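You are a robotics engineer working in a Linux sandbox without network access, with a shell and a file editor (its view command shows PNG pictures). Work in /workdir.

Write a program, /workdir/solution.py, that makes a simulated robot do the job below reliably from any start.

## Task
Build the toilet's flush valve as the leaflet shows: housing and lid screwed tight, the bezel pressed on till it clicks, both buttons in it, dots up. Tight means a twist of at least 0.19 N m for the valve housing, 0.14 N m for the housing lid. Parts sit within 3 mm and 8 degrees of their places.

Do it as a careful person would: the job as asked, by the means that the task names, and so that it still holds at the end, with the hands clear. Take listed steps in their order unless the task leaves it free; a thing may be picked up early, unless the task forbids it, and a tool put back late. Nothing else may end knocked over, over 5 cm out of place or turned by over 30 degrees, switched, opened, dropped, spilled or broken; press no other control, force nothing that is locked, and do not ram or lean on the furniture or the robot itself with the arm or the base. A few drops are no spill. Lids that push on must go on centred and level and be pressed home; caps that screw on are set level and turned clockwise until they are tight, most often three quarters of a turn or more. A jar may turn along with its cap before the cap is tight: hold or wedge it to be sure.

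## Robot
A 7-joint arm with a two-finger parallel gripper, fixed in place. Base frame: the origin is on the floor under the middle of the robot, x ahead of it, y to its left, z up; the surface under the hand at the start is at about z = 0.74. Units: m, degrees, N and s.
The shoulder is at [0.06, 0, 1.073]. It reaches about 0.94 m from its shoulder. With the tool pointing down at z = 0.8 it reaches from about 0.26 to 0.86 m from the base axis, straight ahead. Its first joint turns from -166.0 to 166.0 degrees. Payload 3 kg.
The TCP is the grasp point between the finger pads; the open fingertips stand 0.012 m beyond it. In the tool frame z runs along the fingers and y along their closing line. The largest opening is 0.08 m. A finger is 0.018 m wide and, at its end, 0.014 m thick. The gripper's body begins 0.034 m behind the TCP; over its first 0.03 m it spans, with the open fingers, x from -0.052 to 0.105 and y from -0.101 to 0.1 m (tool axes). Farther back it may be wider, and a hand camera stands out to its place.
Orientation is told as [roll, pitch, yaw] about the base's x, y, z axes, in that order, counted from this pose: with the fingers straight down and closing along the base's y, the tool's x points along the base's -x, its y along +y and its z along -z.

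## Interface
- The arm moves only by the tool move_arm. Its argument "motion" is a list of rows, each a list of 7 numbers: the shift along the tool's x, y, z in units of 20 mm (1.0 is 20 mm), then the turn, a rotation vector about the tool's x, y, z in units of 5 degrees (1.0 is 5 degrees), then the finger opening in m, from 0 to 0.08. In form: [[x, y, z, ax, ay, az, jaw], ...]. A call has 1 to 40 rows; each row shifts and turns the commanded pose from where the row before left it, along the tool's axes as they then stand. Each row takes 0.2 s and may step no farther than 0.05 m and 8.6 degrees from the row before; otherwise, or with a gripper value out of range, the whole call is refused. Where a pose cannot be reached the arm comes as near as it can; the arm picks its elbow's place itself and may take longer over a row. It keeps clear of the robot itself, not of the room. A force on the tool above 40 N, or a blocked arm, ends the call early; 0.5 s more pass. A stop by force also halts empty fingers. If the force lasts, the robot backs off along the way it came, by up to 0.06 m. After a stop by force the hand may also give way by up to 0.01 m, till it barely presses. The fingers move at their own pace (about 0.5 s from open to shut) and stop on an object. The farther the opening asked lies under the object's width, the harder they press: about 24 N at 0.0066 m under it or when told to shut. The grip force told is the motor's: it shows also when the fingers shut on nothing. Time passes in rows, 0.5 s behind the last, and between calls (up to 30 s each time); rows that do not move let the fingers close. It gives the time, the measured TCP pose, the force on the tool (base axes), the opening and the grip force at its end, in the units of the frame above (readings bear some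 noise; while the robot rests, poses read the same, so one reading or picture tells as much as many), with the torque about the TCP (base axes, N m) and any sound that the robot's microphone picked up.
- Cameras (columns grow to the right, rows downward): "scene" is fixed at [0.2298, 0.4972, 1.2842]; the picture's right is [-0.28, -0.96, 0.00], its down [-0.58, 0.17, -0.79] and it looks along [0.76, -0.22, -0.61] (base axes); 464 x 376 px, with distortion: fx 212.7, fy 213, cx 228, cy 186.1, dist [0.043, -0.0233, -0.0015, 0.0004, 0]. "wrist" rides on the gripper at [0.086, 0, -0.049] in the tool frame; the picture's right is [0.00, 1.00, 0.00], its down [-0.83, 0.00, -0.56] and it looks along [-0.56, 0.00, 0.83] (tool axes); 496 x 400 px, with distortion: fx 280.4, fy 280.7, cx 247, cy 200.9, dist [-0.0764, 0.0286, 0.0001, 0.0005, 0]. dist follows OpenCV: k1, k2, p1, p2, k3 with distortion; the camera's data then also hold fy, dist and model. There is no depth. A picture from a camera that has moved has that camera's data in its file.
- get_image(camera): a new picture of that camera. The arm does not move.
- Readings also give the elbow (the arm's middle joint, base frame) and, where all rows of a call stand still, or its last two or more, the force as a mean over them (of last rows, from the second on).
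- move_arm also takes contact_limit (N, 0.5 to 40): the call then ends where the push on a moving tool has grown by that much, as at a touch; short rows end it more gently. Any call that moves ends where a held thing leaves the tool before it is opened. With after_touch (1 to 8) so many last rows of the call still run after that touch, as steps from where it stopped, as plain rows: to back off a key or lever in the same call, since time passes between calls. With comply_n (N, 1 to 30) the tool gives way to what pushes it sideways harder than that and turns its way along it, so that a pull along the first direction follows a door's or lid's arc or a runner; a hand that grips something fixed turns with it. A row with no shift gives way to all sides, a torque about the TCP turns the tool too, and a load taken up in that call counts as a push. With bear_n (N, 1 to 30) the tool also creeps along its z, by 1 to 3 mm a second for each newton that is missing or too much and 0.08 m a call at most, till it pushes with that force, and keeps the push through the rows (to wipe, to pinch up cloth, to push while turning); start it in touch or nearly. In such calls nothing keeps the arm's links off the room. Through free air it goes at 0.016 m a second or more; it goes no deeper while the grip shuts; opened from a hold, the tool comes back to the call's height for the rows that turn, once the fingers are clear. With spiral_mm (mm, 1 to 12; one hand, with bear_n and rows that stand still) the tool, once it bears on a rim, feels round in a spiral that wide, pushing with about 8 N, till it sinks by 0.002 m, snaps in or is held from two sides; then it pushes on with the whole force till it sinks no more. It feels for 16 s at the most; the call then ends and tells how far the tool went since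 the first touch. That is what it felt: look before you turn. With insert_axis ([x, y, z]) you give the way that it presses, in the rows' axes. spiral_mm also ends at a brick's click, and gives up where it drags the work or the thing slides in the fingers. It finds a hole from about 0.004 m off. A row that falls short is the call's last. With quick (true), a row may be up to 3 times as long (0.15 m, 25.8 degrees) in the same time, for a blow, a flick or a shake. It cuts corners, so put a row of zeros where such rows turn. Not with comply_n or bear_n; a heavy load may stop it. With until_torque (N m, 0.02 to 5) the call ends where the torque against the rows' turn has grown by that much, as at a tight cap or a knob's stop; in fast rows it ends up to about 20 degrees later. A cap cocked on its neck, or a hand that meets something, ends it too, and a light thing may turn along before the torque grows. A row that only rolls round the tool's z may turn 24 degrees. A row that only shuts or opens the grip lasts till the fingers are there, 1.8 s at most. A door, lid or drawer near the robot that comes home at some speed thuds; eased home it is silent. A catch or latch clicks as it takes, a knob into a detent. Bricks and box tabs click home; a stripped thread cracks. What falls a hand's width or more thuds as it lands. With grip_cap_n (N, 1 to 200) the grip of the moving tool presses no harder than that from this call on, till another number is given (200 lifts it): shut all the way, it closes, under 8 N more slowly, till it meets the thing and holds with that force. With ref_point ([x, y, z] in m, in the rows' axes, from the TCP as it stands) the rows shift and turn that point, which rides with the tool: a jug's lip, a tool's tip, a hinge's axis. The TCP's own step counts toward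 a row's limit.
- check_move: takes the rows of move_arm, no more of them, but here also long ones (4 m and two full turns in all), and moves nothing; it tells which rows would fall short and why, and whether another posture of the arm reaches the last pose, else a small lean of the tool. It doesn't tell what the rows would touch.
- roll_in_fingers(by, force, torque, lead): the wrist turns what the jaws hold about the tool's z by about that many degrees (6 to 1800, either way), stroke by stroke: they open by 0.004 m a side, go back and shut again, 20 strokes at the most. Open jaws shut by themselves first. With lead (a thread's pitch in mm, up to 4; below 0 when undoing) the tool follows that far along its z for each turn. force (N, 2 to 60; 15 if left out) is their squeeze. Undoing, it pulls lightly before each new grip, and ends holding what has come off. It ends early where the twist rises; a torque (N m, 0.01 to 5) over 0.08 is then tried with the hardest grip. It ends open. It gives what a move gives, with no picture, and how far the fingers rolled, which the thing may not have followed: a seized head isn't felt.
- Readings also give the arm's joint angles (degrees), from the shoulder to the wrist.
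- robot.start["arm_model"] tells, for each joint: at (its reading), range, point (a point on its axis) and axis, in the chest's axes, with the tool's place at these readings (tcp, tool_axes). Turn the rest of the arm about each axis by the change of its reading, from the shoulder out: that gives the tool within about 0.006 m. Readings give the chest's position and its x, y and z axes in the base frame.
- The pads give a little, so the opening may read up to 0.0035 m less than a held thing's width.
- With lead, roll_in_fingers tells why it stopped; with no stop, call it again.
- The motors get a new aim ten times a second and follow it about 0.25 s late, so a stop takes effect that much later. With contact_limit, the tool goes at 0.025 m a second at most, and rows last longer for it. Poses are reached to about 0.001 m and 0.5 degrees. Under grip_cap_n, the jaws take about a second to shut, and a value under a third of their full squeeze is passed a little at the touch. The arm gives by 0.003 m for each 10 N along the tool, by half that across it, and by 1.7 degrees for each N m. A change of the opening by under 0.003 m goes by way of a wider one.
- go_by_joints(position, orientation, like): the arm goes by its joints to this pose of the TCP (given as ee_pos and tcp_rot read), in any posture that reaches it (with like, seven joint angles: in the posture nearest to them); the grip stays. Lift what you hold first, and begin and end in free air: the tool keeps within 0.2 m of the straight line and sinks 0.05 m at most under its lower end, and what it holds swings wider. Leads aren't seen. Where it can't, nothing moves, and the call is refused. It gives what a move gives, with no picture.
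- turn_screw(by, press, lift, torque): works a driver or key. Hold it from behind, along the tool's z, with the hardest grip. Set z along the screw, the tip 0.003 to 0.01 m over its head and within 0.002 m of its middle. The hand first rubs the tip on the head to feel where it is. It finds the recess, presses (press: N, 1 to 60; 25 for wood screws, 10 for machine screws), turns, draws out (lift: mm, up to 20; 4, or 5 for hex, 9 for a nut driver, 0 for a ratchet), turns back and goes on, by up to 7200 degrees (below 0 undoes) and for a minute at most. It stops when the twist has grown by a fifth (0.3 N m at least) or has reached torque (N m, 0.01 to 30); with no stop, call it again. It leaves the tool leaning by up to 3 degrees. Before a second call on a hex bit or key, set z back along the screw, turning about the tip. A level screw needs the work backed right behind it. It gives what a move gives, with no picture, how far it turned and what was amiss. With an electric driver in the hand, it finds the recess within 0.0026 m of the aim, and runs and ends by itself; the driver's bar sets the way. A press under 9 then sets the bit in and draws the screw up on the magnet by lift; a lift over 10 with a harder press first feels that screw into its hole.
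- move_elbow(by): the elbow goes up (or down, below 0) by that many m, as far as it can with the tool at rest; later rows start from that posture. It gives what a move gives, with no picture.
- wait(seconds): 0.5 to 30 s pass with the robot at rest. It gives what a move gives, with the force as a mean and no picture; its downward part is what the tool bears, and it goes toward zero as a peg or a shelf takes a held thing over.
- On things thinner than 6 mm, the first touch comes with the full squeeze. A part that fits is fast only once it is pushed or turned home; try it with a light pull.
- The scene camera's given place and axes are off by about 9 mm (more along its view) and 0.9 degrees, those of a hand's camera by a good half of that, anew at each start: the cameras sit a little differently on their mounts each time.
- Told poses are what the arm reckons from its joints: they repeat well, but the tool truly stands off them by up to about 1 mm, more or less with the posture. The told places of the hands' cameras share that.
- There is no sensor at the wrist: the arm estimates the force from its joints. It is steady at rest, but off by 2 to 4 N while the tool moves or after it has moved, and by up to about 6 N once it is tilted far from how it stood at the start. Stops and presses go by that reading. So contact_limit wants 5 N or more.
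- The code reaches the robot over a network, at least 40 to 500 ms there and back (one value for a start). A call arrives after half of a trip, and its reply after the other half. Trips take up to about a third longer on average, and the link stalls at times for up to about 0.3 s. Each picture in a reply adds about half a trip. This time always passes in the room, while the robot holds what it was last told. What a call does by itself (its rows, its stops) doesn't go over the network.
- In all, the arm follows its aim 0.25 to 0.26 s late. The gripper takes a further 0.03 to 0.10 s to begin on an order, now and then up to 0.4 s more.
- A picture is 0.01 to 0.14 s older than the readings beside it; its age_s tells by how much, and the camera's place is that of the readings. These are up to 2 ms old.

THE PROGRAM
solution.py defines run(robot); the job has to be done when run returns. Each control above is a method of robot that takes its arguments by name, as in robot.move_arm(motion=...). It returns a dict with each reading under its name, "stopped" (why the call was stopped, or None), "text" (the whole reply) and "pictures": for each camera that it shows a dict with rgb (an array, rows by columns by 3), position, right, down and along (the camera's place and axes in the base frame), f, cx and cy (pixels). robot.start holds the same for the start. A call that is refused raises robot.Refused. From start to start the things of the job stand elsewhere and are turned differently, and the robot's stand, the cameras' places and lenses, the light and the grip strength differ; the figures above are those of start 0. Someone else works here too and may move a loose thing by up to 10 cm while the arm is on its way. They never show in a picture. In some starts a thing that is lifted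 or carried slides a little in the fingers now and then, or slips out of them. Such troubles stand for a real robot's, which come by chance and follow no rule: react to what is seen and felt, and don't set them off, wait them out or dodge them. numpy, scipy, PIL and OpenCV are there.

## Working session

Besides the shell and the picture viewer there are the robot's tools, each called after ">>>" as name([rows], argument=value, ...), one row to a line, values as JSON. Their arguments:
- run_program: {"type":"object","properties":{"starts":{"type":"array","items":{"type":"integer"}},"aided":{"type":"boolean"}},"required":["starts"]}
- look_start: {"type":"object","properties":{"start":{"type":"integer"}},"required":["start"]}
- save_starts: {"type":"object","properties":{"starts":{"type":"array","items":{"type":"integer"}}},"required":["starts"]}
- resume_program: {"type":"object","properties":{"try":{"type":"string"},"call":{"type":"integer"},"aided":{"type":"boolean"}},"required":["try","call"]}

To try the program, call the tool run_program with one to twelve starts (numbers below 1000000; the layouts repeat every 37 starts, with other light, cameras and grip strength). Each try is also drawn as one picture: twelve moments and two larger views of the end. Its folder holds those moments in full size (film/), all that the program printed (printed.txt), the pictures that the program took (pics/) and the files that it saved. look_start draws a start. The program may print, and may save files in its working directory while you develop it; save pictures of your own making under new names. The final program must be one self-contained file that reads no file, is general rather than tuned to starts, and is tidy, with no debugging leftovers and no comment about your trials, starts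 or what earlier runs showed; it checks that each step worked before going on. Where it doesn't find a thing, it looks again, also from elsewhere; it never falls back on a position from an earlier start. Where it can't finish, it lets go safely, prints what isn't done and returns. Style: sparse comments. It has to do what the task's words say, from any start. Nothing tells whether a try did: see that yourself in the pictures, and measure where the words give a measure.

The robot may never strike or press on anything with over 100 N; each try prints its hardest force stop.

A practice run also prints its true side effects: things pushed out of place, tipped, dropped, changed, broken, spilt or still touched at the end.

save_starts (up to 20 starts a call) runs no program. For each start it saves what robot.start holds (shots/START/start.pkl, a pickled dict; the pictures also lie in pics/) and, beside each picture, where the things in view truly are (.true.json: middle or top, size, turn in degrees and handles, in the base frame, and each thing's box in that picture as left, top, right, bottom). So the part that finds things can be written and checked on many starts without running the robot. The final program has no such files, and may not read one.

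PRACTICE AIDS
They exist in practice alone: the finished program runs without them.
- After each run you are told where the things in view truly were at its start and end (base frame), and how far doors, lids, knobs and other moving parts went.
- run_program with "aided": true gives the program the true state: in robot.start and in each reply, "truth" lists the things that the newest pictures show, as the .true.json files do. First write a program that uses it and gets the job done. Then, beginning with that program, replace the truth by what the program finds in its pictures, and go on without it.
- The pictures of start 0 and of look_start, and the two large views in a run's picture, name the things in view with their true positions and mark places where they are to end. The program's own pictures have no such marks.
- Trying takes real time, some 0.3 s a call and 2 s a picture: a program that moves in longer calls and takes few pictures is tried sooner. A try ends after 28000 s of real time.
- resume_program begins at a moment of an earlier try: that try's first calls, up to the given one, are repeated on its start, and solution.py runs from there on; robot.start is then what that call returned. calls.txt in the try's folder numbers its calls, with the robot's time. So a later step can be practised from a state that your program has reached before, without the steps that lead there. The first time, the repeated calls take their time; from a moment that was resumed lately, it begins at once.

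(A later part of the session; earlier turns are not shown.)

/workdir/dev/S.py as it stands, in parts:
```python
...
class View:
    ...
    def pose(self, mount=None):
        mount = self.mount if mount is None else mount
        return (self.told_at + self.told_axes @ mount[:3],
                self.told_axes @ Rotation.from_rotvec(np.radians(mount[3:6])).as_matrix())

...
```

>>> run_program(starts=[1,2,4,5,6,7,8,9,10,11,23,29])

```text
start 1: the program ran to its end; ended at 270 s after 170 calls; force stops 0; side effects: none; picture: runs/014_start1/film.png
truly, at the start (base frame, m): seal washer middle [0.471, 0.228, 0.744], turned -152.0 degrees; overflow tube middle [0.698, -0.116, 0.784], turned -83.0 degrees; blue float middle [0.429, 0.32, 0.755], turned -129.0 degrees; green float middle [0.728, 0.054, 0.75], turned -13.0 degrees; large flush button middle [0.597, -0.214, 0.753], turned -151.0 degrees; small flush button middle [0.638, 0.219, 0.753], turned 178.0 degrees; valve housing middle [0.379, 0.14, 0.786], turned 13.0 degrees; housing lid middle [0.545, -0.116, 0.757], turned -160.0 degrees; button bezel middle [0.578, 0.226, 0.757], turned -11.0 degrees
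truly, at the end (base frame, m): seal washer middle [0.601, 0.101, 0.774], turned -159.0 degrees; overflow tube middle [0.656, -0.053, 0.755], turned 140.0 degrees; blue float middle [0.429, 0.32, 0.755], turned -129.0 degrees; green float middle [0.728, 0.054, 0.75], turned -13.0 degrees; large flush button middle [0.597, -0.214, 0.753], turned -151.0 degrees; small flush button middle [0.638, 0.219, 0.753], turned 178.0 degrees; valve housing middle [0.379, 0.14, 0.786], turned 13.0 degrees; housing lid middle [0.545, -0.116, 0.757], turned -160.0 degrees; button bezel middle [0.578, 0.226, 0.757], turned -11.0 degrees
<run_path>.Trouble: the tube is not to be found

start 2: the program ran to its end; ended at 710 s after 409 calls; force stops 0; side effects: none; picture: runs/014_start2/film.png
truly, at the start (base frame, m): seal washer middle [0.721, 0.499, 0.744], turned 104.0 degrees; overflow tube middle [0.61, -0.035, 0.784], turned -15.0 degrees; blue float middle [0.672, 0.269, 0.755], turned -107.0 degrees; green float middle [0.547, -0.178, 0.75], turned 15.0 degrees; large flush button middle [0.587, -0.102, 0.753], turned -101.0 degrees; small flush button middle [0.712, 0.395, 0.753], turned -165.0 degrees; valve housing middle [0.491, -0.008, 0.786], turned 145.0 degrees; housing lid middle [0.458, 0.224, 0.757], turned 149.0 degrees; button bezel middle [0.687, 0.135, 0.757], turned 19.0 degrees
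truly, at the end (base frame, m): blue float middle [0.601, 0.1, 0.798], turned -110.0 degrees; large flush button middle [0.587, -0.102, 0.753], turned -101.0 degrees; small flush button middle [0.682, 0.33, 0.748], turned 74.0 degrees; valve housing middle [0.6, 0.1, 0.806], turned -33.0 degrees; housing lid middle [0.6, 0.1, 0.857], turned 150.0 degrees; button bezel middle [0.6, 0.1, 0.878], turned -89.0 degrees
<run_path>.Trouble: the small is not to be found

start 4: the program ran to its end; ended at 670 s after 469 calls; force stops 0; side effects: none; picture: runs/014_start4/film.png
truly, at the start (base frame, m): seal washer middle [0.508, 0.317, 0.744], turned -15.0 degrees; overflow tube middle [0.548, 0.421, 0.784], turned -130.0 degrees; blue float middle [0.638, 0.422, 0.755], turned -142.0 degrees; green float middle [0.509, 0.134, 0.75], turned 74.0 degrees; large flush button middle [0.736, -0.033, 0.753], turned 114.0 degrees; small flush button middle [0.659, 0.603, 0.753], turned 70.0 degrees; valve housing middle [0.763, 0.343, 0.786], turned -69.0 degrees; housing lid middle [0.542, -0.079, 0.757], turned -86.0 degrees; button bezel middle [0.624, 0.532, 0.757], turned -97.0 degrees
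truly, at the end (base frame, m): blue float middle [0.601, 0.25, 0.798], turned -143.0 degrees; green float middle [0.601, 0.25, 0.823], turned 72.0 degrees; large flush button middle [0.736, -0.033, 0.753], turned 114.0 degrees; small flush button middle [0.562, 0.424, 0.748], turned 83.0 degrees; valve housing middle [0.6, 0.25, 0.806], turned 110.0 degrees; housing lid middle [0.6, 0.25, 0.857], turned -76.0 degrees; button bezel middle [0.6, 0.25, 0.878], turned -90.0 degrees
<run_path>.Trouble: the small is not to be found

start 5: the program ran to its end; ended at 623 s after 442 calls; force stops 0; side effects: none; picture: runs/014_start5/film.png
truly, at the start (base frame, m): seal washer middle [0.533, 0.216, 0.744], turned 9.0 degrees; overflow tube middle [0.603, 0.061, 0.784], turned 46.0 degrees; blue float middle [0.715, 0.05, 0.755], turned 165.0 degrees; green float middle [0.773, 0.13, 0.75], turned 67.0 degrees; large flush button middle [0.726, -0.058, 0.753], turned 116.0 degrees; small flush button middle [0.669, 0.575, 0.753], turned -50.0 degrees; valve housing middle [0.609, 0.439, 0.786], turned -120.0 degrees; housing lid middle [0.424, 0.058, 0.757], turned 75.0 degrees; button bezel middle [0.782, 0.264, 0.757], turned -25.0 degrees
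truly, at the end (base frame, m): seal washer middle [0.651, 0.2, 0.774], turned 13.0 degrees; blue float middle [0.649, 0.201, 0.798], turned 168.0 degrees; large flush button middle [0.651, 0.191, 0.892], turned -90.0 degrees; small flush button middle [0.65, 0.216, 0.892], turned -90.0 degrees; valve housing middle [0.65, 0.2, 0.806], turned 58.0 degrees; housing lid middle [0.65, 0.2, 0.857], turned 75.0 degrees; button bezel middle [0.65, 0.2, 0.878], turned -90.0 degrees; leaflet middle [0.982, 0.238, 0.873], turned -84.0 degrees

start 6: the program ran to its end; ended at 650 s after 413 calls; force stops 0; side effects: none; picture: runs/014_start6/film.png
truly, at the start (base frame, m): seal washer middle [0.659, 0.432, 0.744], turned -17.0 degrees; overflow tube middle [0.81, -0.027, 0.784], turned -87.0 degrees; blue float middle [0.601, 0.252, 0.755], turned 31.0 degrees; green float middle [0.627, 0.089, 0.75], turned 38.0 degrees; large flush button middle [0.836, -0.111, 0.753], turned 148.0 degrees; small flush button middle [0.539, 0.35, 0.753], turned -76.0 degrees; valve housing middle [0.796, 0.46, 0.786], turned 48.0 degrees; housing lid middle [0.741, -0.208, 0.757], turned 112.0 degrees; button bezel middle [0.729, 0.246, 0.757], turned 49.0 degrees
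truly, at the end (base frame, m): seal washer middle [0.75, 0.101, 0.774], turned -5.0 degrees; blue float middle [0.75, 0.1, 0.798], turned 34.0 degrees; large flush button middle [0.75, 0.09, 0.892], turned -90.0 degrees; small flush button middle [0.751, 0.114, 0.892], turned -90.0 degrees; valve housing middle [0.75, 0.1, 0.806], turned -135.0 degrees; housing lid middle [0.75, 0.1, 0.857], turned 107.0 degrees; button bezel middle [0.75, 0.1, 0.878], turned -90.0 degrees; leaflet middle [1.044, 0.05, 0.873], turned -88.0 degrees

start 7: the program ran to its end; ended at 658 s after 410 calls; force stops 0; side effects: none; picture: runs/014_start7/film.png
truly, at the start (base frame, m): seal washer middle [0.709, 0.449, 0.744], turned 68.0 degrees; overflow tube middle [0.404, 0.218, 0.784], turned 106.0 degrees; blue float middle [0.626, 0.331, 0.755], turned 149.0 degrees; green float middle [0.7, 0.08, 0.75], turned 82.0 degrees; large flush button middle [0.761, 0.105, 0.753], turned -30.0 degrees; small flush button middle [0.617, 0.569, 0.753], turned -130.0 degrees; valve housing middle [0.474, 0.302, 0.786], turned 38.0 degrees; housing lid middle [0.474, -0.121, 0.757], turned -72.0 degrees; button bezel middle [0.705, 0.316, 0.757], turned 7.0 degrees
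truly, at the end (base frame, m): blue float middle [0.6, 0.2, 0.798], turned 149.0 degrees; large flush button middle [0.761, 0.105, 0.753], turned -30.0 degrees; small flush button middle [0.601, 0.215, 0.892], turned -91.0 degrees; valve housing middle [0.6, 0.2, 0.806], turned -139.0 degrees; housing lid middle [0.6, 0.2, 0.857], turned -75.0 degrees; button bezel middle [0.6, 0.2, 0.878], turned -90.0 degrees; leaflet middle [0.926, 0.186, 0.873], turned -98.0 degrees
<run_path>.Trouble: the large could not be gripped

start 8: the program ran to its end; ended at 654 s after 419 calls; force stops 0; side effects: none; picture: runs/014_start8/film.png
truly, at the start (base frame, m): seal washer middle [0.609, 0.311, 0.744], turned -69.0 degrees; overflow tube middle [0.483, -0.001, 0.784], turned 117.0 degrees; blue float middle [0.675, 0.232, 0.755], turned 29.0 degrees; green float middle [0.462, 0.212, 0.75], turned 147.0 degrees; large flush button middle [0.713, 0.047, 0.753], turned -175.0 degrees; small flush button middle [0.767, 0.101, 0.753], turned 66.0 degrees; valve housing middle [0.622, -0.086, 0.786], turned 123.0 degrees; housing lid middle [0.524, -0.209, 0.757], turned 86.0 degrees; button bezel middle [0.719, 0.435, 0.757], turned -144.0 degrees
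truly, at the end (base frame, m): seal washer middle [0.6, 0.1, 0.774], turned -68.0 degrees; blue float middle [0.6, 0.1, 0.798], turned 29.0 degrees; large flush button middle [0.601, 0.091, 0.892], turned -90.0 degrees; small flush button middle [0.6, 0.115, 0.892], turned -89.0 degrees; valve housing middle [0.6, 0.1, 0.806], turned -58.0 degrees; housing lid middle [0.6, 0.1, 0.857], turned 90.0 degrees; button bezel middle [0.6, 0.1, 0.878], turned -90.0 degrees; leaflet middle [0.931, 0.039, 0.873], turned -86.0 degrees

start 9: the program ran to its end; ended at 640 s after 442 calls; force stops 0; side effects: none; picture: runs/014_start9/film.png
truly, at the start (base frame, m): seal washer middle [0.613, -0.06, 0.744], turned -80.0 degrees; overflow tube middle [0.433, 0.064, 0.784], turned -115.0 degrees; blue float middle [0.505, 0.09, 0.755], turned 103.0 degrees; green float middle [0.469, -0.141, 0.75], turned -11.0 degrees; large flush button middle [0.418, -0.224, 0.753], turned -29.0 degrees; small flush button middle [0.584, 0.28, 0.753], turned 59.0 degrees; valve housing middle [0.7, 0.271, 0.786], turned 137.0 degrees; housing lid middle [0.662, -0.257, 0.757], turned 61.0 degrees; button bezel middle [0.473, 0.316, 0.757], turned 130.0 degrees
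truly, at the end (base frame, m): blue float middle [0.6, 0.1, 0.798], turned 104.0 degrees; large flush button middle [0.526, -0.019, 0.753], turned -122.0 degrees; small flush button middle [0.6, 0.116, 0.892], turned -90.0 degrees; valve housing middle [0.6, 0.1, 0.806], turned -49.0 degrees; housing lid middle [0.6, 0.1, 0.857], turned 65.0 degrees; button bezel middle [0.6, 0.1, 0.878], turned -90.0 degrees
<run_path>.Trouble: the large is not to be found

start 10: the program ran to its end; ended at 697 s after 401 calls; force stops 0; side effects: none; picture: runs/014_start10/film.png
truly, at the start (base frame, m): seal washer middle [0.482, 0.049, 0.744], turned -38.0 degrees; overflow tube middle [0.682, 0.029, 0.784], turned 95.0 degrees; blue float middle [0.453, 0.248, 0.755], turned -174.0 degrees; green float middle [0.737, 0.279, 0.75], turned -79.0 degrees; large flush button middle [0.619, -0.035, 0.753], turned 77.0 degrees; small flush button middle [0.759, 0.352, 0.753], turned 45.0 degrees; valve housing middle [0.472, 0.432, 0.786], turned 41.0 degrees; housing lid middle [0.562, -0.172, 0.757], turned -72.0 degrees; button bezel middle [0.507, 0.33, 0.757], turned -155.0 degrees
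truly, at the end (base frame, m): seal washer middle [0.6, 0.15, 0.774], turned -176.0 degrees; blue float middle [0.6, 0.15, 0.798], turned -171.0 degrees; large flush button middle [0.6, 0.141, 0.892], turned -90.0 degrees; small flush button middle [0.6, 0.165, 0.892], turned -90.0 degrees; valve housing middle [0.6, 0.15, 0.806], turned -134.0 degrees; housing lid middle [0.6, 0.15, 0.857], turned -67.0 degrees; button bezel middle [0.6, 0.15, 0.878], turned -90.0 degrees; leaflet middle [0.929, 0.09, 0.873], turned -96.0 degrees

start 11: the program ran to its end; ended at 654 s after 463 calls; force stops 0; side effects: none; picture: runs/014_start11/film.png
truly, at the start (base frame, m): seal washer middle [0.842, 0.181, 0.744], turned 97.0 degrees; overflow tube middle [0.767, 0.053, 0.784], turned -9.0 degrees; blue float middle [0.666, 0.592, 0.755], turned 130.0 degrees; green float middle [0.517, 0.209, 0.75], turned -62.0 degrees; large flush button middle [0.612, 0.22, 0.753], turned -146.0 degrees; small flush button middle [0.657, 0.397, 0.753], turned 2.0 degrees; valve housing middle [0.796, 0.327, 0.786], turned -36.0 degrees; housing lid middle [0.774, -0.108, 0.757], turned 115.0 degrees; button bezel middle [0.579, 0.402, 0.757], turned 154.0 degrees
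truly, at the end (base frame, m): seal washer middle [0.7, 0.2, 0.774], turned 91.0 degrees; blue float middle [0.7, 0.201, 0.798], turned 104.0 degrees; large flush button middle [0.7, 0.19, 0.892], turned -89.0 degrees; small flush button middle [0.7, 0.215, 0.892], turned -88.0 degrees; valve housing middle [0.7, 0.2, 0.806], turned 147.0 degrees; housing lid middle [0.7, 0.2, 0.857], turned 111.0 degrees; button bezel middle [0.7, 0.2, 0.878], turned -90.0 degrees; leaflet middle [1.008, 0.225, 0.873], turned -86.0 degrees

start 23: the program ran to its end; ended at 270 s after 162 calls; force stops 0; side effects: none; picture: runs/014_start23/film.png
truly, at the start (base frame, m): seal washer middle [0.468, 0.235, 0.744], turned 171.0 degrees; overflow tube middle [0.58, -0.14, 0.784], turned 126.0 degrees; blue float middle [0.623, 0.327, 0.755], turned 124.0 degrees; green float middle [0.672, -0.148, 0.75], turned -20.0 degrees; large flush button middle [0.463, 0.158, 0.753], turned -7.0 degrees; small flush button middle [0.567, 0.521, 0.753], turned -37.0 degrees; valve housing middle [0.595, 0.604, 0.786], turned 44.0 degrees; housing lid middle [0.622, 0.025, 0.757], turned 159.0 degrees; button bezel middle [0.832, 0.425, 0.757], turned -39.0 degrees
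truly, at the end (base frame, m): seal washer middle [0.6, 0.2, 0.774], turned 171.0 degrees; overflow tube middle [0.645, -0.069, 0.755], turned -164.0 degrees; blue float middle [0.623, 0.327, 0.755], turned 124.0 degrees; green float middle [0.672, -0.148, 0.75], turned -20.0 degrees; large flush button middle [0.463, 0.158, 0.753], turned -7.0 degrees; small flush button middle [0.567, 0.521, 0.753], turned -37.0 degrees; valve housing middle [0.595, 0.604, 0.786], turned 44.0 degrees; housing lid middle [0.627, 0.033, 0.757], turned 150.0 degrees; button bezel middle [0.832, 0.425, 0.757], turned -39.0 degrees
<run_path>.Trouble: the tube is not to be found

start 29: the program ran to its end; ended at 686 s after 417 calls; force stops 0; side effects: none; picture: runs/014_start29/film.png
truly, at the start (base frame, m): seal washer middle [0.489, 0.056, 0.744], turned 104.0 degrees; overflow tube middle [0.436, 0.238, 0.784], turned -22.0 degrees; blue float middle [0.473, 0.386, 0.755], turned -152.0 degrees; green float middle [0.7, -0.035, 0.75], turned 89.0 degrees; large flush button middle [0.626, -0.025, 0.753], turned 65.0 degrees; small flush button middle [0.704, 0.608, 0.753], turned 179.0 degrees; valve housing middle [0.677, 0.479, 0.786], turned -168.0 degrees; housing lid middle [0.463, -0.078, 0.757], turned -82.0 degrees; button bezel middle [0.682, 0.307, 0.757], turned 134.0 degrees
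truly, at the end (base frame, m): seal washer middle [0.6, 0.15, 0.774], turned 102.0 degrees; blue float middle [0.6, 0.151, 0.798], turned -150.0 degrees; green float middle [0.6, 0.151, 0.823], turned 88.0 degrees; large flush button middle [0.6, 0.14, 0.892], turned -90.0 degrees; small flush button middle [0.6, 0.166, 0.892], turned -90.0 degrees; valve housing middle [0.6, 0.15, 0.806], turned 9.0 degrees; housing lid middle [0.6, 0.15, 0.857], turned -85.0 degrees; button bezel middle [0.6, 0.15, 0.878], turned -90.0 degrees; leaflet middle [0.92, 0.258, 0.873], turned -98.0 degrees
```

```bash
cd /workdir/runs; cat > ../dev/lg.sh <<'E'
#!/bin/bash
# lg.sh run from-pattern nlines
awk "/$2/,0" /workdir/runs/$1/log.txt | sed 's/the commanded pose.*//; s/ Tz [-0-9.]*//; s/-0\. /0 /g; s/\. / /g; s/  */ /g; s/the force on the tool changed by as much as was asked/CONTACT/; s/contact_limit/cl/; s/grip_cap_n/cap/' | cut -c1-${4:-150} | head -$3
E
chmod +x ../dev/lg.sh; ../dev/lg.sh 014_start1 "> add tube" 24; echo; ../dev/lg.sh 014_start23 "> add tube" 22 | tail -9; echo; grep -c "left the tool" 014_*/log.txt | tr '\n' ' '
```

```text
> add tube 
> pick tube 
 #80 t=130 stay {'cap': 200} [600 99.7 861.1] [ 0 0 131.] F [ 1 0 1.] gap 37.4 0.1 
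 #81 t=133 mv16 [ 697.8 -115.8 878.9] [ 0 0 20.] F [-1 1 1.] gap 37.4 0.0 
> notice 
 noticed tube[ 697.9 -115.2 0 ]
 #84 t=135 mv1 [ 697.6 -114.5 868.4] [ 0 0 20.] F [0 2 2.] gap 37.4 0.0 
 #85 t=138 mv2 {'cl': 12} [ 698.1 -115.2 813.2] [ 0 0 20.] F [0 0 2.] gap 37.4 0.0 
 fit@refit #87 ['tube'] d [-0.54 -0.07 0 0 0 0 ] q=0.47
 #88 t=140 mv1 {'cl': 12} [ 697 -115.8 813.6] [ 0 0 20.] F [0 0 1.] gap 37.4 0.1 
 #89 t=141 stay {'cap': 200} [ 697 -115.7 813.6] [ 0 0 20.] F [0 1 1.] gap 20.2 28.0 
 fit@close_on #91 ['tube'] d [ 0.26 0.35 -0.16 0 0 0 ] q=0.45
 fit@close_on #91 ['tube'] d [ 0.26 0.35 -0.16 0 0 0 ] q=0.45
 #92 t=143 mv2 [ 696.6 -115.2 833.9] [ 0 0 20.] F [ 1 0 -2.] gap 19.7 27.8 
> insert tube 
 #93 t=147 mv12 [599.9 98.7 910.2] [0 0 20.] F [ 2 -4 0.] gap 20.2 28.4 
 fit@look_at_hold #95 ['tube'] d [ 0.01 0 0 0 0 0 ] q=0.03
 fit@look_at_hold #95 ['tube'] d [ 0.66 0.11 0.07 0 -0.29 0 ] q=0.03
 fit@look_at_hold #95 ['tube'] d [-4.37 -1.77 1.99 0 3.93 0 ] q=0.06
 fit@line_up #95 ['base'] d [ 0.02 0.16 0 0 0 0 ] q=0.44
 #96 t=148 mv1 [598.8 100.5 909.2] [0 0 20.] F [ 2 -3 1.] gap 20.2 28.4 
 fit@look_at_hold #98 ['tube'] d [ 0.04 -0.01 0 0 -0.01 0 ] q=0.04
 fit@look_at_hold #98 ['tube'] d [ 0.7 0.19 0.06 0 -0.62 0 ] q=0.06
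 fit@look_at_hold #98 ['tube'] d [ 6 2.45 1.29 0 -4.8 0 ] q=0.06

 #88 t=139 mv2 [ 579.5 -139.7 832.9] [0 0 15.] F [ 2 1 -0.] gap 19.9 35.7 
> insert tube 
 #89 t=143 mv16 [599.2 200.8 908.4] [ 0 0 10.] F [ 1 -1 -1.] gap 0.0 27.6 
 #90 t=144 stay {'cap': 200} [598.7 199.8 908.3] [ 0 0 10.] F [ 0 0 -1.] gap 80.0 0.1 
> search tube 
 #91 t=146 mv7 [ 587 195.9 1004.6] [ 0 22 20.] F [ 1 -1 1.] gap 80.0 0.1 
 #94 t=151 mv14 [ 604.2 187.8 1003.9] [ 0 22 110.] F [-1 0 -0.] gap 80.0 0.2 
 #97 t=155 mv14 [ 611.6 205.2 1004.4] [ 0 22 -160.] F [0 0 0.] gap 80.0 0.0 
> notice 

014_start1/log.txt:1 014_start10/log.txt:1 014_start11/log.txt:0 014_start2/log.txt:1 014_start23/log.txt:0 014_start29/log.txt:0 014_start4/log.txt:1 014_start5/log.txt:1 014_start6/log.txt:0 014_start7/log.txt:0 014_start8/log.txt:0 014_start9/log.txt:1 
```

```bash
cd /workdir/runs; ../dev/lg.sh 014_start2 "> add small" 22 | tail -17; echo; ../dev/lg.sh 014_start4 "> add small" 60 | grep -v "fit@" | head -42 | tail -36; echo;  ../dev/lg.sh 014_start7 "> add large" 16;  echo; ../dev/lg.sh 014_start9 "> add large" 60 | grep -v "^ #" | head -30
```

```text
 noticed small[712.2 394.4 195.6]
 #329 t=578 mv1 [708 393.2 824.8] [ 0 0 -164.] F [ 1 0 2.] gap 53.2 0.2 
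 #330 t=581 mv2 {'cl': 12} [707.6 393.7 768.7] [ 0 0 -164.] F [ 1 -1 2.] gap 53.2 0.1 
 fit@refit #332 ['small'] d [-0.22 -0.24 0 0 0 -0.16] q=0.49
 #333 t=583 mv1 {'cl': 12} [707.7 393.7 768.8] [ 0 0 -164.] F [ 0 -1 1.] gap 53.2 0.0 
 #334 t=585 stay {'cap': 200} [707.7 393.7 768.9] [ 0 0 -164.] F [ 0 -1 1.] gap 36.4 22.9 
 fit@close_on #336 ['small'] d [ 0.42 0.21 0.23 0 0 0.05] q=0.50
 fit@close_on #336 ['small'] d [ 0.42 0.21 0.23 0 0 0.05] q=0.50
 #337 t=587 mv2 [707.4 393.1 788.4] [ 0 0 -164.] F [ 1 0 0.] gap 36.4 23.3 
> insert small 
 #338 t=593 mv40 [673 301.5 789.2] [ 0 0 41.] F [ 1 -2 1.] gap 0.0 16.9 stopped in row 22: the held thing left the tool; 
 #339 t=594 stay {'cap': 200} [672.8 301.5 789.2] [ 0 0 41.] F [ 0 -2 1.] gap 80.1 0.0 
> search small 
 #340 t=597 mv10 [ 661.1 296.4 1003.9] [ 0 22 26.] F [ 1 -2 1.] gap 80.1 0.0 
 #343 t=602 mv14 [ 678.8 290.1 1004.5] [ 0 22 116.] F [1 0 1.] gap 80.1 0.0 
 #346 t=608 mv14 [ 684.2 306.4 1004.3] [ 0 22 -154.] F [1 0 1.] gap 80.1 0.0 
> notice 

 noticed small[660.5 602.3 70.9]
 #365 t=527 mv1 [660.3 602.2 824.6] [ 0 45 179.] F [0 1 2.] gap 53.6 0.0 
 #366 t=530 mv2 {'cl': 12} [660 602.4 769.6] [ 0 45 179.] F [0 0 0.] gap 53.6 0.0 
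 #369 t=532 mv1 {'cl': 12} [660.1 602.2 769.3] [ 0 45 179.] F [ 0 1 -0.] gap 53.6 0.0 
 #370 t=533 stay {'cap': 200} [660.2 602.4 769.7] [ 0 45 179.] F [ 1 0 3.] gap 14.4 30.9 
 #375 t=536 mv2 [659.7 601.8 788.5] [ 0 45 179.] F [ 1 0 -1.] gap 14.4 30.9 
> set_down 
 #376 t=544 mv40 [462 397.8 819.8] [ 0 45 -26.] F [-2 -2 1.] gap 14.4 30.6 
 #377 t=546 mv7 [559.1 488.6 790.3] [ 0 45 -25.] F [0 0 0.] gap 14.4 30.0 
 #380 t=549 mv1 {'cl': 7} [557.8 488.3 771.2] [ 0 46 -26.] F [0 0 1.] gap 14.4 30.3 
 #381 t=550 stay {'cap': 200} [558.2 488.4 771.6] [ 0 46 -26.] F [-1 0 2.] gap 28.4 0.1 
 #382 t=551 mv4 [558.6 488.6 836 ] [ 0 46 -26.] F [-1 0 1.] gap 28.4 0.1 
> pick small 
 #383 t=553 stay {'cap': 200} [558.7 488.4 836.8] [ 0 46 -26.] F [0 2 0.] gap 53.6 0.1 
 #384 t=556 mv16 [558 483.5 834.4] [0 0 71.] F [-1 -1 -0.] gap 53.6 0.0 
> notice 
 noticed small[557.5 488.4 246.4]
 #387 t=558 mv1 [556.7 483.5 824.6] [ 0 0 66.] F [0 0 2.] gap 53.6 0.0 
 #388 t=561 mv2 {'cl': 12} [556.1 483.9 769.5] [ 0 0 67.] F [0 1 -1.] gap 53.6 0.0 
 #391 t=563 mv1 {'cl': 12} [556.1 483.8 769.7] [0 0 66.] F [1 2 1.] gap 53.6 0.2 
 #392 t=564 stay {'cap': 200} [556 483.8 769.1] [0 0 66.] F [0 1 0.] gap 36.0 31.9 
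 #395 t=566 mv2 [555.4 483.9 789.4] [0 0 66.] F [0 3 0.] gap 36.0 32.5 
> insert small 
 #396 t=568 mv15 [570 416.9 879.1] [0 0 90.] F [0 0 1.] gap 0.0 24.1 stopped in row 9: the held thing left the tool; 
 #397 t=570 stay {'cap': 200} [569.1 416.2 877.2] [0 0 90.] F [2 1 0.] gap 79.6 0.1 
> search small 
 #398 t=573 mv11 [ 559.2 408.8 1001.2] [0 22 39.] F [1 1 2.] gap 79.6 0.2 
 #401 t=577 mv14 [ 577.9 407.5 1004.6] [ 0 22 129.] F [ 1 0 0.] gap 79.6 0.1 
 #404 t=581 mv14 [ 580.5 424.4 1003.6] [ 0 22 -141.] F [-1 -1 -0.] gap 79.6 0.2 
> notice 
 noticed
 #407 t=587 mv17 [ 293.5 414.8 1032.9] [ 0 20 101.] F [1 0 1.] gap 79.6 0.0 
 #410 t=591 mv12 [ 487.3 196 1031.9] [ 0 20 24.] F [0 1 0.] gap 79.6 0.1 
 #413 t=595 mv12 [ 528.1 -92.7 1032.5] [ 0 20 -51.] F [ 1 0 -1.] gap 79.6 0.1 
 #416 t=598 mv8 [ 737.4 -62.3 1026.9] [ 0 12 -5.] F [1 1 0.] gap 79.6 0.0 
 #419 t=602 mv10 [ 676.8 284.8 1024.9] [0 12 25.] F [1 0 0.] gap 79.6 0.0 

> add large 
> pick large 
> pick large {'any_way': True}
 #363 t=593 stay {'cap': 200} [600.1 215.7 940.6] [0 0 10.] F [ 1 0 1.] gap 58.0 0.1 
 #364 t=596 mv10 [756.3 109.6 835.2] [ 0 -15 -30.] F [2 0 2.] gap 58.0 0.1 
> notice 
 noticed large[760.5 105.9 330.7]
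 #367 t=598 mv1 [754 109.8 824.2] [ 0 -15 -30.] F [ 3 -2 1.] gap 58.0 0.1 
 #368 t=601 mv2 {'cl': 12} [758.5 108.6 785.5] [ 1 -15 -30.] F [1 1 2.] gap 58.0 0.1 the forearm leant on something, up to 43 N | hardest press of bas
 #369 t=603 stay {'cap': 200} [758.5 108.6 785.5] [ 1 -15 -30.] F [1 1 2.] gap 58.0 0.1 the forearm leant on something, up to 12 N | hardest press of 
 #370 t=604 mv2 [758.2 110 848.7] [ 0 -15 -30.] F [2 0 0.] gap 58.0 0.0 the forearm leant on something, up to 11 N | hardest press of base, trunk or a
 #371 t=605 stay {'cap': 200} [758.3 110 848.4] [ 0 -15 -30.] F [2 0 1.] gap 58.0 0.1 hardest press of base, trunk or arm so far: 41 N | stops so far:
 #372 t=607 mv3 [754.2 110.3 832.7] [ 0 -15 -29.] F [ 2 -2 1.] gap 58.0 0.1 hardest press of base, trunk or arm so far: 41 N | stops so far: 1
 #373 t=608 stay [753.7 110 832.3] [ 0 -15 -29.] F [ 1 -1 2.] gap 58.0 0.0 hardest press of base, trunk or arm so far: 41 N | stops so far: 1
> notice 
 noticed large[761 105.7 330.5]

> add large 
> pick large 
> notice 
 noticed large[ 417.7 -224.5 330.9]
 fit@refit #363 ['large'] d [ 0.46 0.15 0 0 0 0.03] q=0.63
 fit@close_on #367 ['large'] d [ 0.5 1.1 0.49 0 0 0.2 ] q=0.69
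 fit@close_on #367 ['large'] d [ 0.5 1.1 0.49 0 0 0.21] q=0.69
> insert large 
> search large 
> notice 
 noticed
> notice 
 noticed
> notice 
 noticed
Traceback (most recent call last):
 File "solution.py", line 1143, in run
 job.add(name)
 ~~~~~~~^^^^^^
 File "solution.py", line 1184, in g
 _log('>',n,*[x for x in a if isinstance(x,(str,bool))],k or ''); r=f(s,*a,**k)
 ~^^^^^^^^^^
 File "solution.py", line 1125, in add
 self.insert(name)
 ~~~~~~~~~~~^^^^^^
 File "solution.py", line 1184, in g
 _log('>',n,*[x for x in a if isinstance(x,(str,bool))],k or ''); r=f(s,*a,**k)
```

```bash
cd /workdir; ls; ls src dev; wc -l src/*; cat src/a_head.py src/b_view.py src/c_calib.py
```

```text
dev
pics
runs
shots
solution.py
src
start0
view
dev:
S.py
build.py
cal0.py
data.py
exp_rest.py
f1.py
f2.py
f3.py
f4.py
f5.py
f6.py
f7.py
fits.py
lay.py
lg.sh
lib0.py
mount0.npy
ms.py
sheet.py
surv.py
t1.py
t2.py
t3.py
t4.py
t5.py
t6.py
t7.py
tune.py
tune2.py
vis.py
x_log.py
x_survey.py

src:
a_head.py
b_view.py
c_calib.py
d_shapes.py
e_fit.py
f_find.py
g_arm.py
h_plan.py
i_bench.py
j_job.py
   72 src/a_head.py
  101 src/b_view.py
   63 src/c_calib.py
  130 src/d_shapes.py
   85 src/e_fit.py
  102 src/f_find.py
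   79 src/g_arm.py
   94 src/h_plan.py
  117 src/i_bench.py
  304 src/j_job.py
 1147 total
"""Builds the toilet's flush valve on its base plate, as the leaflet shows.

Lengths are in mm and angles in degrees. A tool pose is [x, y, z, yaw, tilt],
the tilt being a turn about the line along which the fingers close.
"""
import cv2
import numpy as np
from scipy.optimize import least_squares
from scipy.spatial.transform import Rotation

TABLE = 740.0
SHOULDER = np.array([60.0, 0.0, 1073.0])
UPPER_ARM, FOREARM = 326.6, 392.8
WRIST_BACK, WRIST_ASIDE = 207.0, 88.0
YAW_RANGE = (-112.0, 202.0)
CAMERA_AT = np.array([86.1, 0.0, -49.2])
CAMERA_AXES = np.array([[0, 1, 0], [-0.8269, 0, -0.5623], [-0.5623, 0, 0.8269]]).T
OPEN = 80.0
UP = np.array([0.0, 0.0, 1.0])


class Trouble(Exception):
    """A step did not work out."""


class Slipped(Trouble):
    """A part left the fingers."""


def turn(axis, degrees):
    c, s = np.cos(np.radians(degrees)), np.sin(np.radians(degrees))
    return np.array({"x": [[1, 0, 0], [0, c, -s], [0, s, c]],
                     "y": [[c, 0, s], [0, 1, 0], [-s, 0, c]],
                     "z": [[c, -s, 0], [s, c, 0], [0, 0, 1]]}[axis])


def tool_axes(yaw, tilt):
    return turn("z", yaw) @ turn("y", tilt) @ np.diag([-1.0, 1.0, -1.0])


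def unit(v):
    return v / (np.linalg.norm(v, axis=-1, keepdims=True) + 1e-12)


def wrap(degrees):
    return (degrees + 180.0) % 360.0 - 180.0


def heading(v):
    return np.degrees(np.arctan2(v[1], v[0]))


def towards(degrees):
    return turn("z", degrees)[:, 0]


def azimuth(point):
    return heading(point[:2] - SHOULDER[:2])


def polar(radius, degrees):
    return np.r_[SHOULDER[:2], TABLE] + radius * towards(degrees)


def blur(image, sigma):
    return cv2.GaussianBlur(image, (0, 0), sigma)


def sample(image, uv):
    flat = uv.reshape(-1, uv.shape[-2], 2).astype(np.float32)
    got = cv2.remap(image, flat, None, cv2.INTER_LINEAR)
    return got.reshape(uv.shape[:-1] + image.shape[2:])


class View:
    """One picture; mount is the shared correction to the told camera pose."""

    def __init__(self, picture, mount=None, gap=None):
        self.rgb = picture["rgb"].astype(np.float32)
        self.mount = np.zeros(6) if mount is None else mount
        self.told_at = 1000 * np.array(picture["position"], float)
        self.told_axes = np.array([picture[k] for k in ("right", "down", "along")], float).T
        self.focal = np.array([picture["f"], picture.get("fy", picture["f"])])
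        self.centre = np.array([picture["cx"], picture["cy"]])
        self.dist = np.array(picture.get("dist", np.zeros(5)), float)
        self.tool = Rotation.from_matrix(self.told_axes @ CAMERA_AXES.T).as_matrix()
        self.tcp = self.told_at - self.tool @ CAMERA_AT
        self.gap = gap
        self.frame = np.zeros(self.rgb.shape[:2], np.float32)
        self.frame[4:-3, 3:-3] = 1
        self.clear = self.clear_of_fingers(3.0)
        self.smooth = blur(self.rgb, 0.6)
        log = np.log(self.smooth + 6)
        self.tones = np.dstack([log.mean(2), log[..., 0] - log[..., 2],
                                log[..., 1] - (log[..., 0] + log[..., 2]) / 2])

    def pose(self, mount=None):
        mount = self.mount if mount is None else mount
        return (self.told_at + self.told_axes @ mount[:3],
                self.told_axes @ Rotation.from_rotvec(np.radians(mount[3:6])).as_matrix())

    def project(self, points):
        eye, axes = self.pose()
        seen = (points - eye) @ axes
        depth = np.maximum(seen[..., 2], 1.0)
        x, y = seen[..., 0] / depth, seen[..., 1] / depth
        k1, k2, p1, p2, k3 = self.dist
        r = np.minimum(x * x + y * y, 2.5)
        gain = 1 + r * (k1 + r * (k2 + r * k3))
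        bent = [x * gain + 2 * p1 * x * y + p2 * (r + 2 * x * x),
                y * gain + 2 * p2 * x * y + p1 * (r + 2 * y * y)]
        return np.clip(np.stack(bent, -1) * self.focal + self.centre, -9999, 9999)

    def clear_of_fingers(self, margin):
        mask = self.frame.copy()
        outline = [(-1, 13), (15, 13), (32, -36), (5, -36), (-1, -9)]
        for side in (-1, 1) if self.gap is not None else ():
            corners = [(x, side * (self.gap / 2 + y + margin * np.sign(y - 6)), z + margin * np.sign(z))
                       for x in (-10 - margin, 10 + margin) for y, z in outline]
            uv = self.project(self.tcp + np.array(corners) @ self.tool.T)
            cv2.fillConvexPoly(mask, cv2.convexHull(np.int32(uv)), 0)
        return mask


class Grid:
    """A square of level plane onto which pictures are flattened."""

    def __init__(self, middle, half, step):
        line = np.arange(-half, half + step / 2, step)
        self.xy = np.stack(np.meshgrid(middle[0] + line, middle[1] + line), -1)
        self.step = step

    def within(self, middle, radius):
        return np.linalg.norm(self.xy - middle[:2], axis=-1) < radius

    def pixels(self, view, z):
        size = len(self.xy)
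        sparse = cv2.resize(self.xy, (size // 4, size // 4))
        return cv2.resize(view.project(np.dstack([sparse, np.full(sparse.shape[:2], z)])), (size, size))

    def ring_mean(self, image, inner, outer):
        n = int(outer / self.step + 1)
        radius = np.hypot(*np.mgrid[-n:n + 1, -n:n + 1]) * self.step
        kernel = np.clip((outer - radius) / self.step + 0.5, 0, 1)
        if inner > 0:
            kernel -= np.clip((inner - radius) / self.step + 0.5, 0, 1)
        return cv2.filter2D(image, -1, np.float32(kernel / kernel.sum()))

    def peaks(self, score, count, apart):
        score, found = score.copy(), []
        for _ in range(count):
            index = np.unravel_index(score.argmax(), score.shape)
            found.append((float(score[index]), self.xy[index]))
            score[self.within(self.xy[index], apart)] = -np.inf
        return found


def base_candidates(view):
    """Places that look like a dark disc on a pale plate amid wood."""
    grid = Grid(SHOULDER, 900, 4.0)
    uv = grid.pixels(view, TABLE + 16)
    light, warmth, _ = np.moveaxis(sample(view.tones, uv), -1, 0)
    clear = sample(view.clear, uv)

    def mean(image, inner, outer):
        return grid.ring_mean(image * clear, inner, outer) / (grid.ring_mean(clear, inner, outer) + 1e-3)

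    plate = mean(light, 48, 62)
    uneven = np.sqrt(np.maximum(mean(light * light, 48, 62) - plate ** 2, 0))
    contrast = plate - mean(light, 12, 38) - uneven
    wood = mean(warmth, 95, 125) - np.maximum(mean(warmth, 48, 62), mean(warmth, 12, 38))
    score = np.clip(contrast, 0, 1) * np.clip(wood / 0.2, 0, 1) * (grid.ring_mean(clear, 0, 62) > 0.8)
    return grid.peaks(score * (grid.within(SHOULDER, 850) & ~grid.within(SHOULDER, 300)), 2, 80)


def wood_mask(view):
    chroma = view.tones[..., 1:]
    usual = np.median(chroma[:280][view.clear[:280] > 0], axis=0)
    return np.float32((np.abs(blur(chroma, 1.0) - usual) < (0.2, 0.07)).all(2)) * view.clear


def flattened_grain(view, grid, z):
    uv = grid.pixels(view, z)
    light = sample(np.log(view.rgb.mean(2) + 6), uv)
    wood = cv2.morphologyEx(np.uint8(sample(wood_mask(view), uv) > 0.9), cv2.MORPH_CLOSE, np.ones((3, 3)))
    wood = np.float32(cv2.erode(wood, np.ones((5, 5))))
    grain = (blur(light, 1.0) - blur(light * wood, 5) / (blur(wood, 5) + 1e-3)) * wood
    grain /= np.sqrt(blur(grain * grain, 12)) + 0.005
    near = grid.within(view.told_at, 1.5 * (view.told_at[2] - z))
    return np.uint8(np.clip(128 + 40 * grain, 0, 255)), np.uint8(cv2.erode(wood, np.ones((31, 31))) * near)


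def grain_matches(flats):
    matches = []
    for i, (first, first_ok) in enumerate(flats):
        for j, (second, second_ok) in enumerate(flats[:i]):
            spots = cv2.goodFeaturesToTrack(first, 80, 0.02, 15, mask=first_ok & second_ok, blockSize=15)
            if spots is None:
                continue
            moved, found, _ = cv2.calcOpticalFlowPyrLK(first, second, spots, None, winSize=(31, 31), maxLevel=2)
            for a, b in zip(spots[found > 0].tolist(), moved[found > 0].tolist()):
                if min(b) > 0 and max(b) < len(second) - 1:
                    patches = cv2.getRectSubPix(first, (31, 31), a), cv2.getRectSubPix(second, (31, 31), b)
                    if cv2.matchTemplate(*patches, cv2.TM_CCOEFF_NORMED)[0, 0] > 0.62:
                        matches.append((i, j, *a, *b))
    return np.array(matches).reshape(-1, 6)


def calibrate(views, middle):
    """Corrects the views' shared mount so that they agree on the table's grain.

    Returns the table's height, or None if the pictures do not settle it.
    """
    mount, table, grid = views[0].mount, TABLE, Grid(middle, 300, 1.0)

    def poses(trial):
        return [np.array(part) for part in zip(*(view.pose(trial) for view in views))]

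    for _ in range(3):
        matches = grain_matches([flattened_grain(view, grid, table) for view in views])
        if len(matches) < 60:
            return None
        which = matches[:, :2].astype(int)
        spots = np.dstack([matches[:, 2:].reshape(-1, 2, 2) + grid.xy[0, 0], np.full(which.shape, table)])
        eyes, axes = poses(mount)
        rays = np.einsum("nkji,nkj->nki", axes[which], spots - eyes[which])

        def misfit(x):
            eyes, axes = poses(x)
            way, eye = np.einsum("nkij,nkj->nki", axes[which], rays), eyes[which]
            hit = eye[..., :2] + way[..., :2] * (TABLE + x[6] - eye[..., 2:]) / way[..., 2:]
            return np.r_[2 * (hit[:, 0] - hit[:, 1]).ravel(), x / (5, 5, 5, 0.6, 0.6, 0.6, 2)]

        solved = least_squares(misfit, np.r_[mount, table - TABLE], loss="cauchy")
        mount[:], table = solved.x[:6], TABLE + solved.x[6]
    return table if np.median(np.abs(solved.fun)) < 1.5 else None
```

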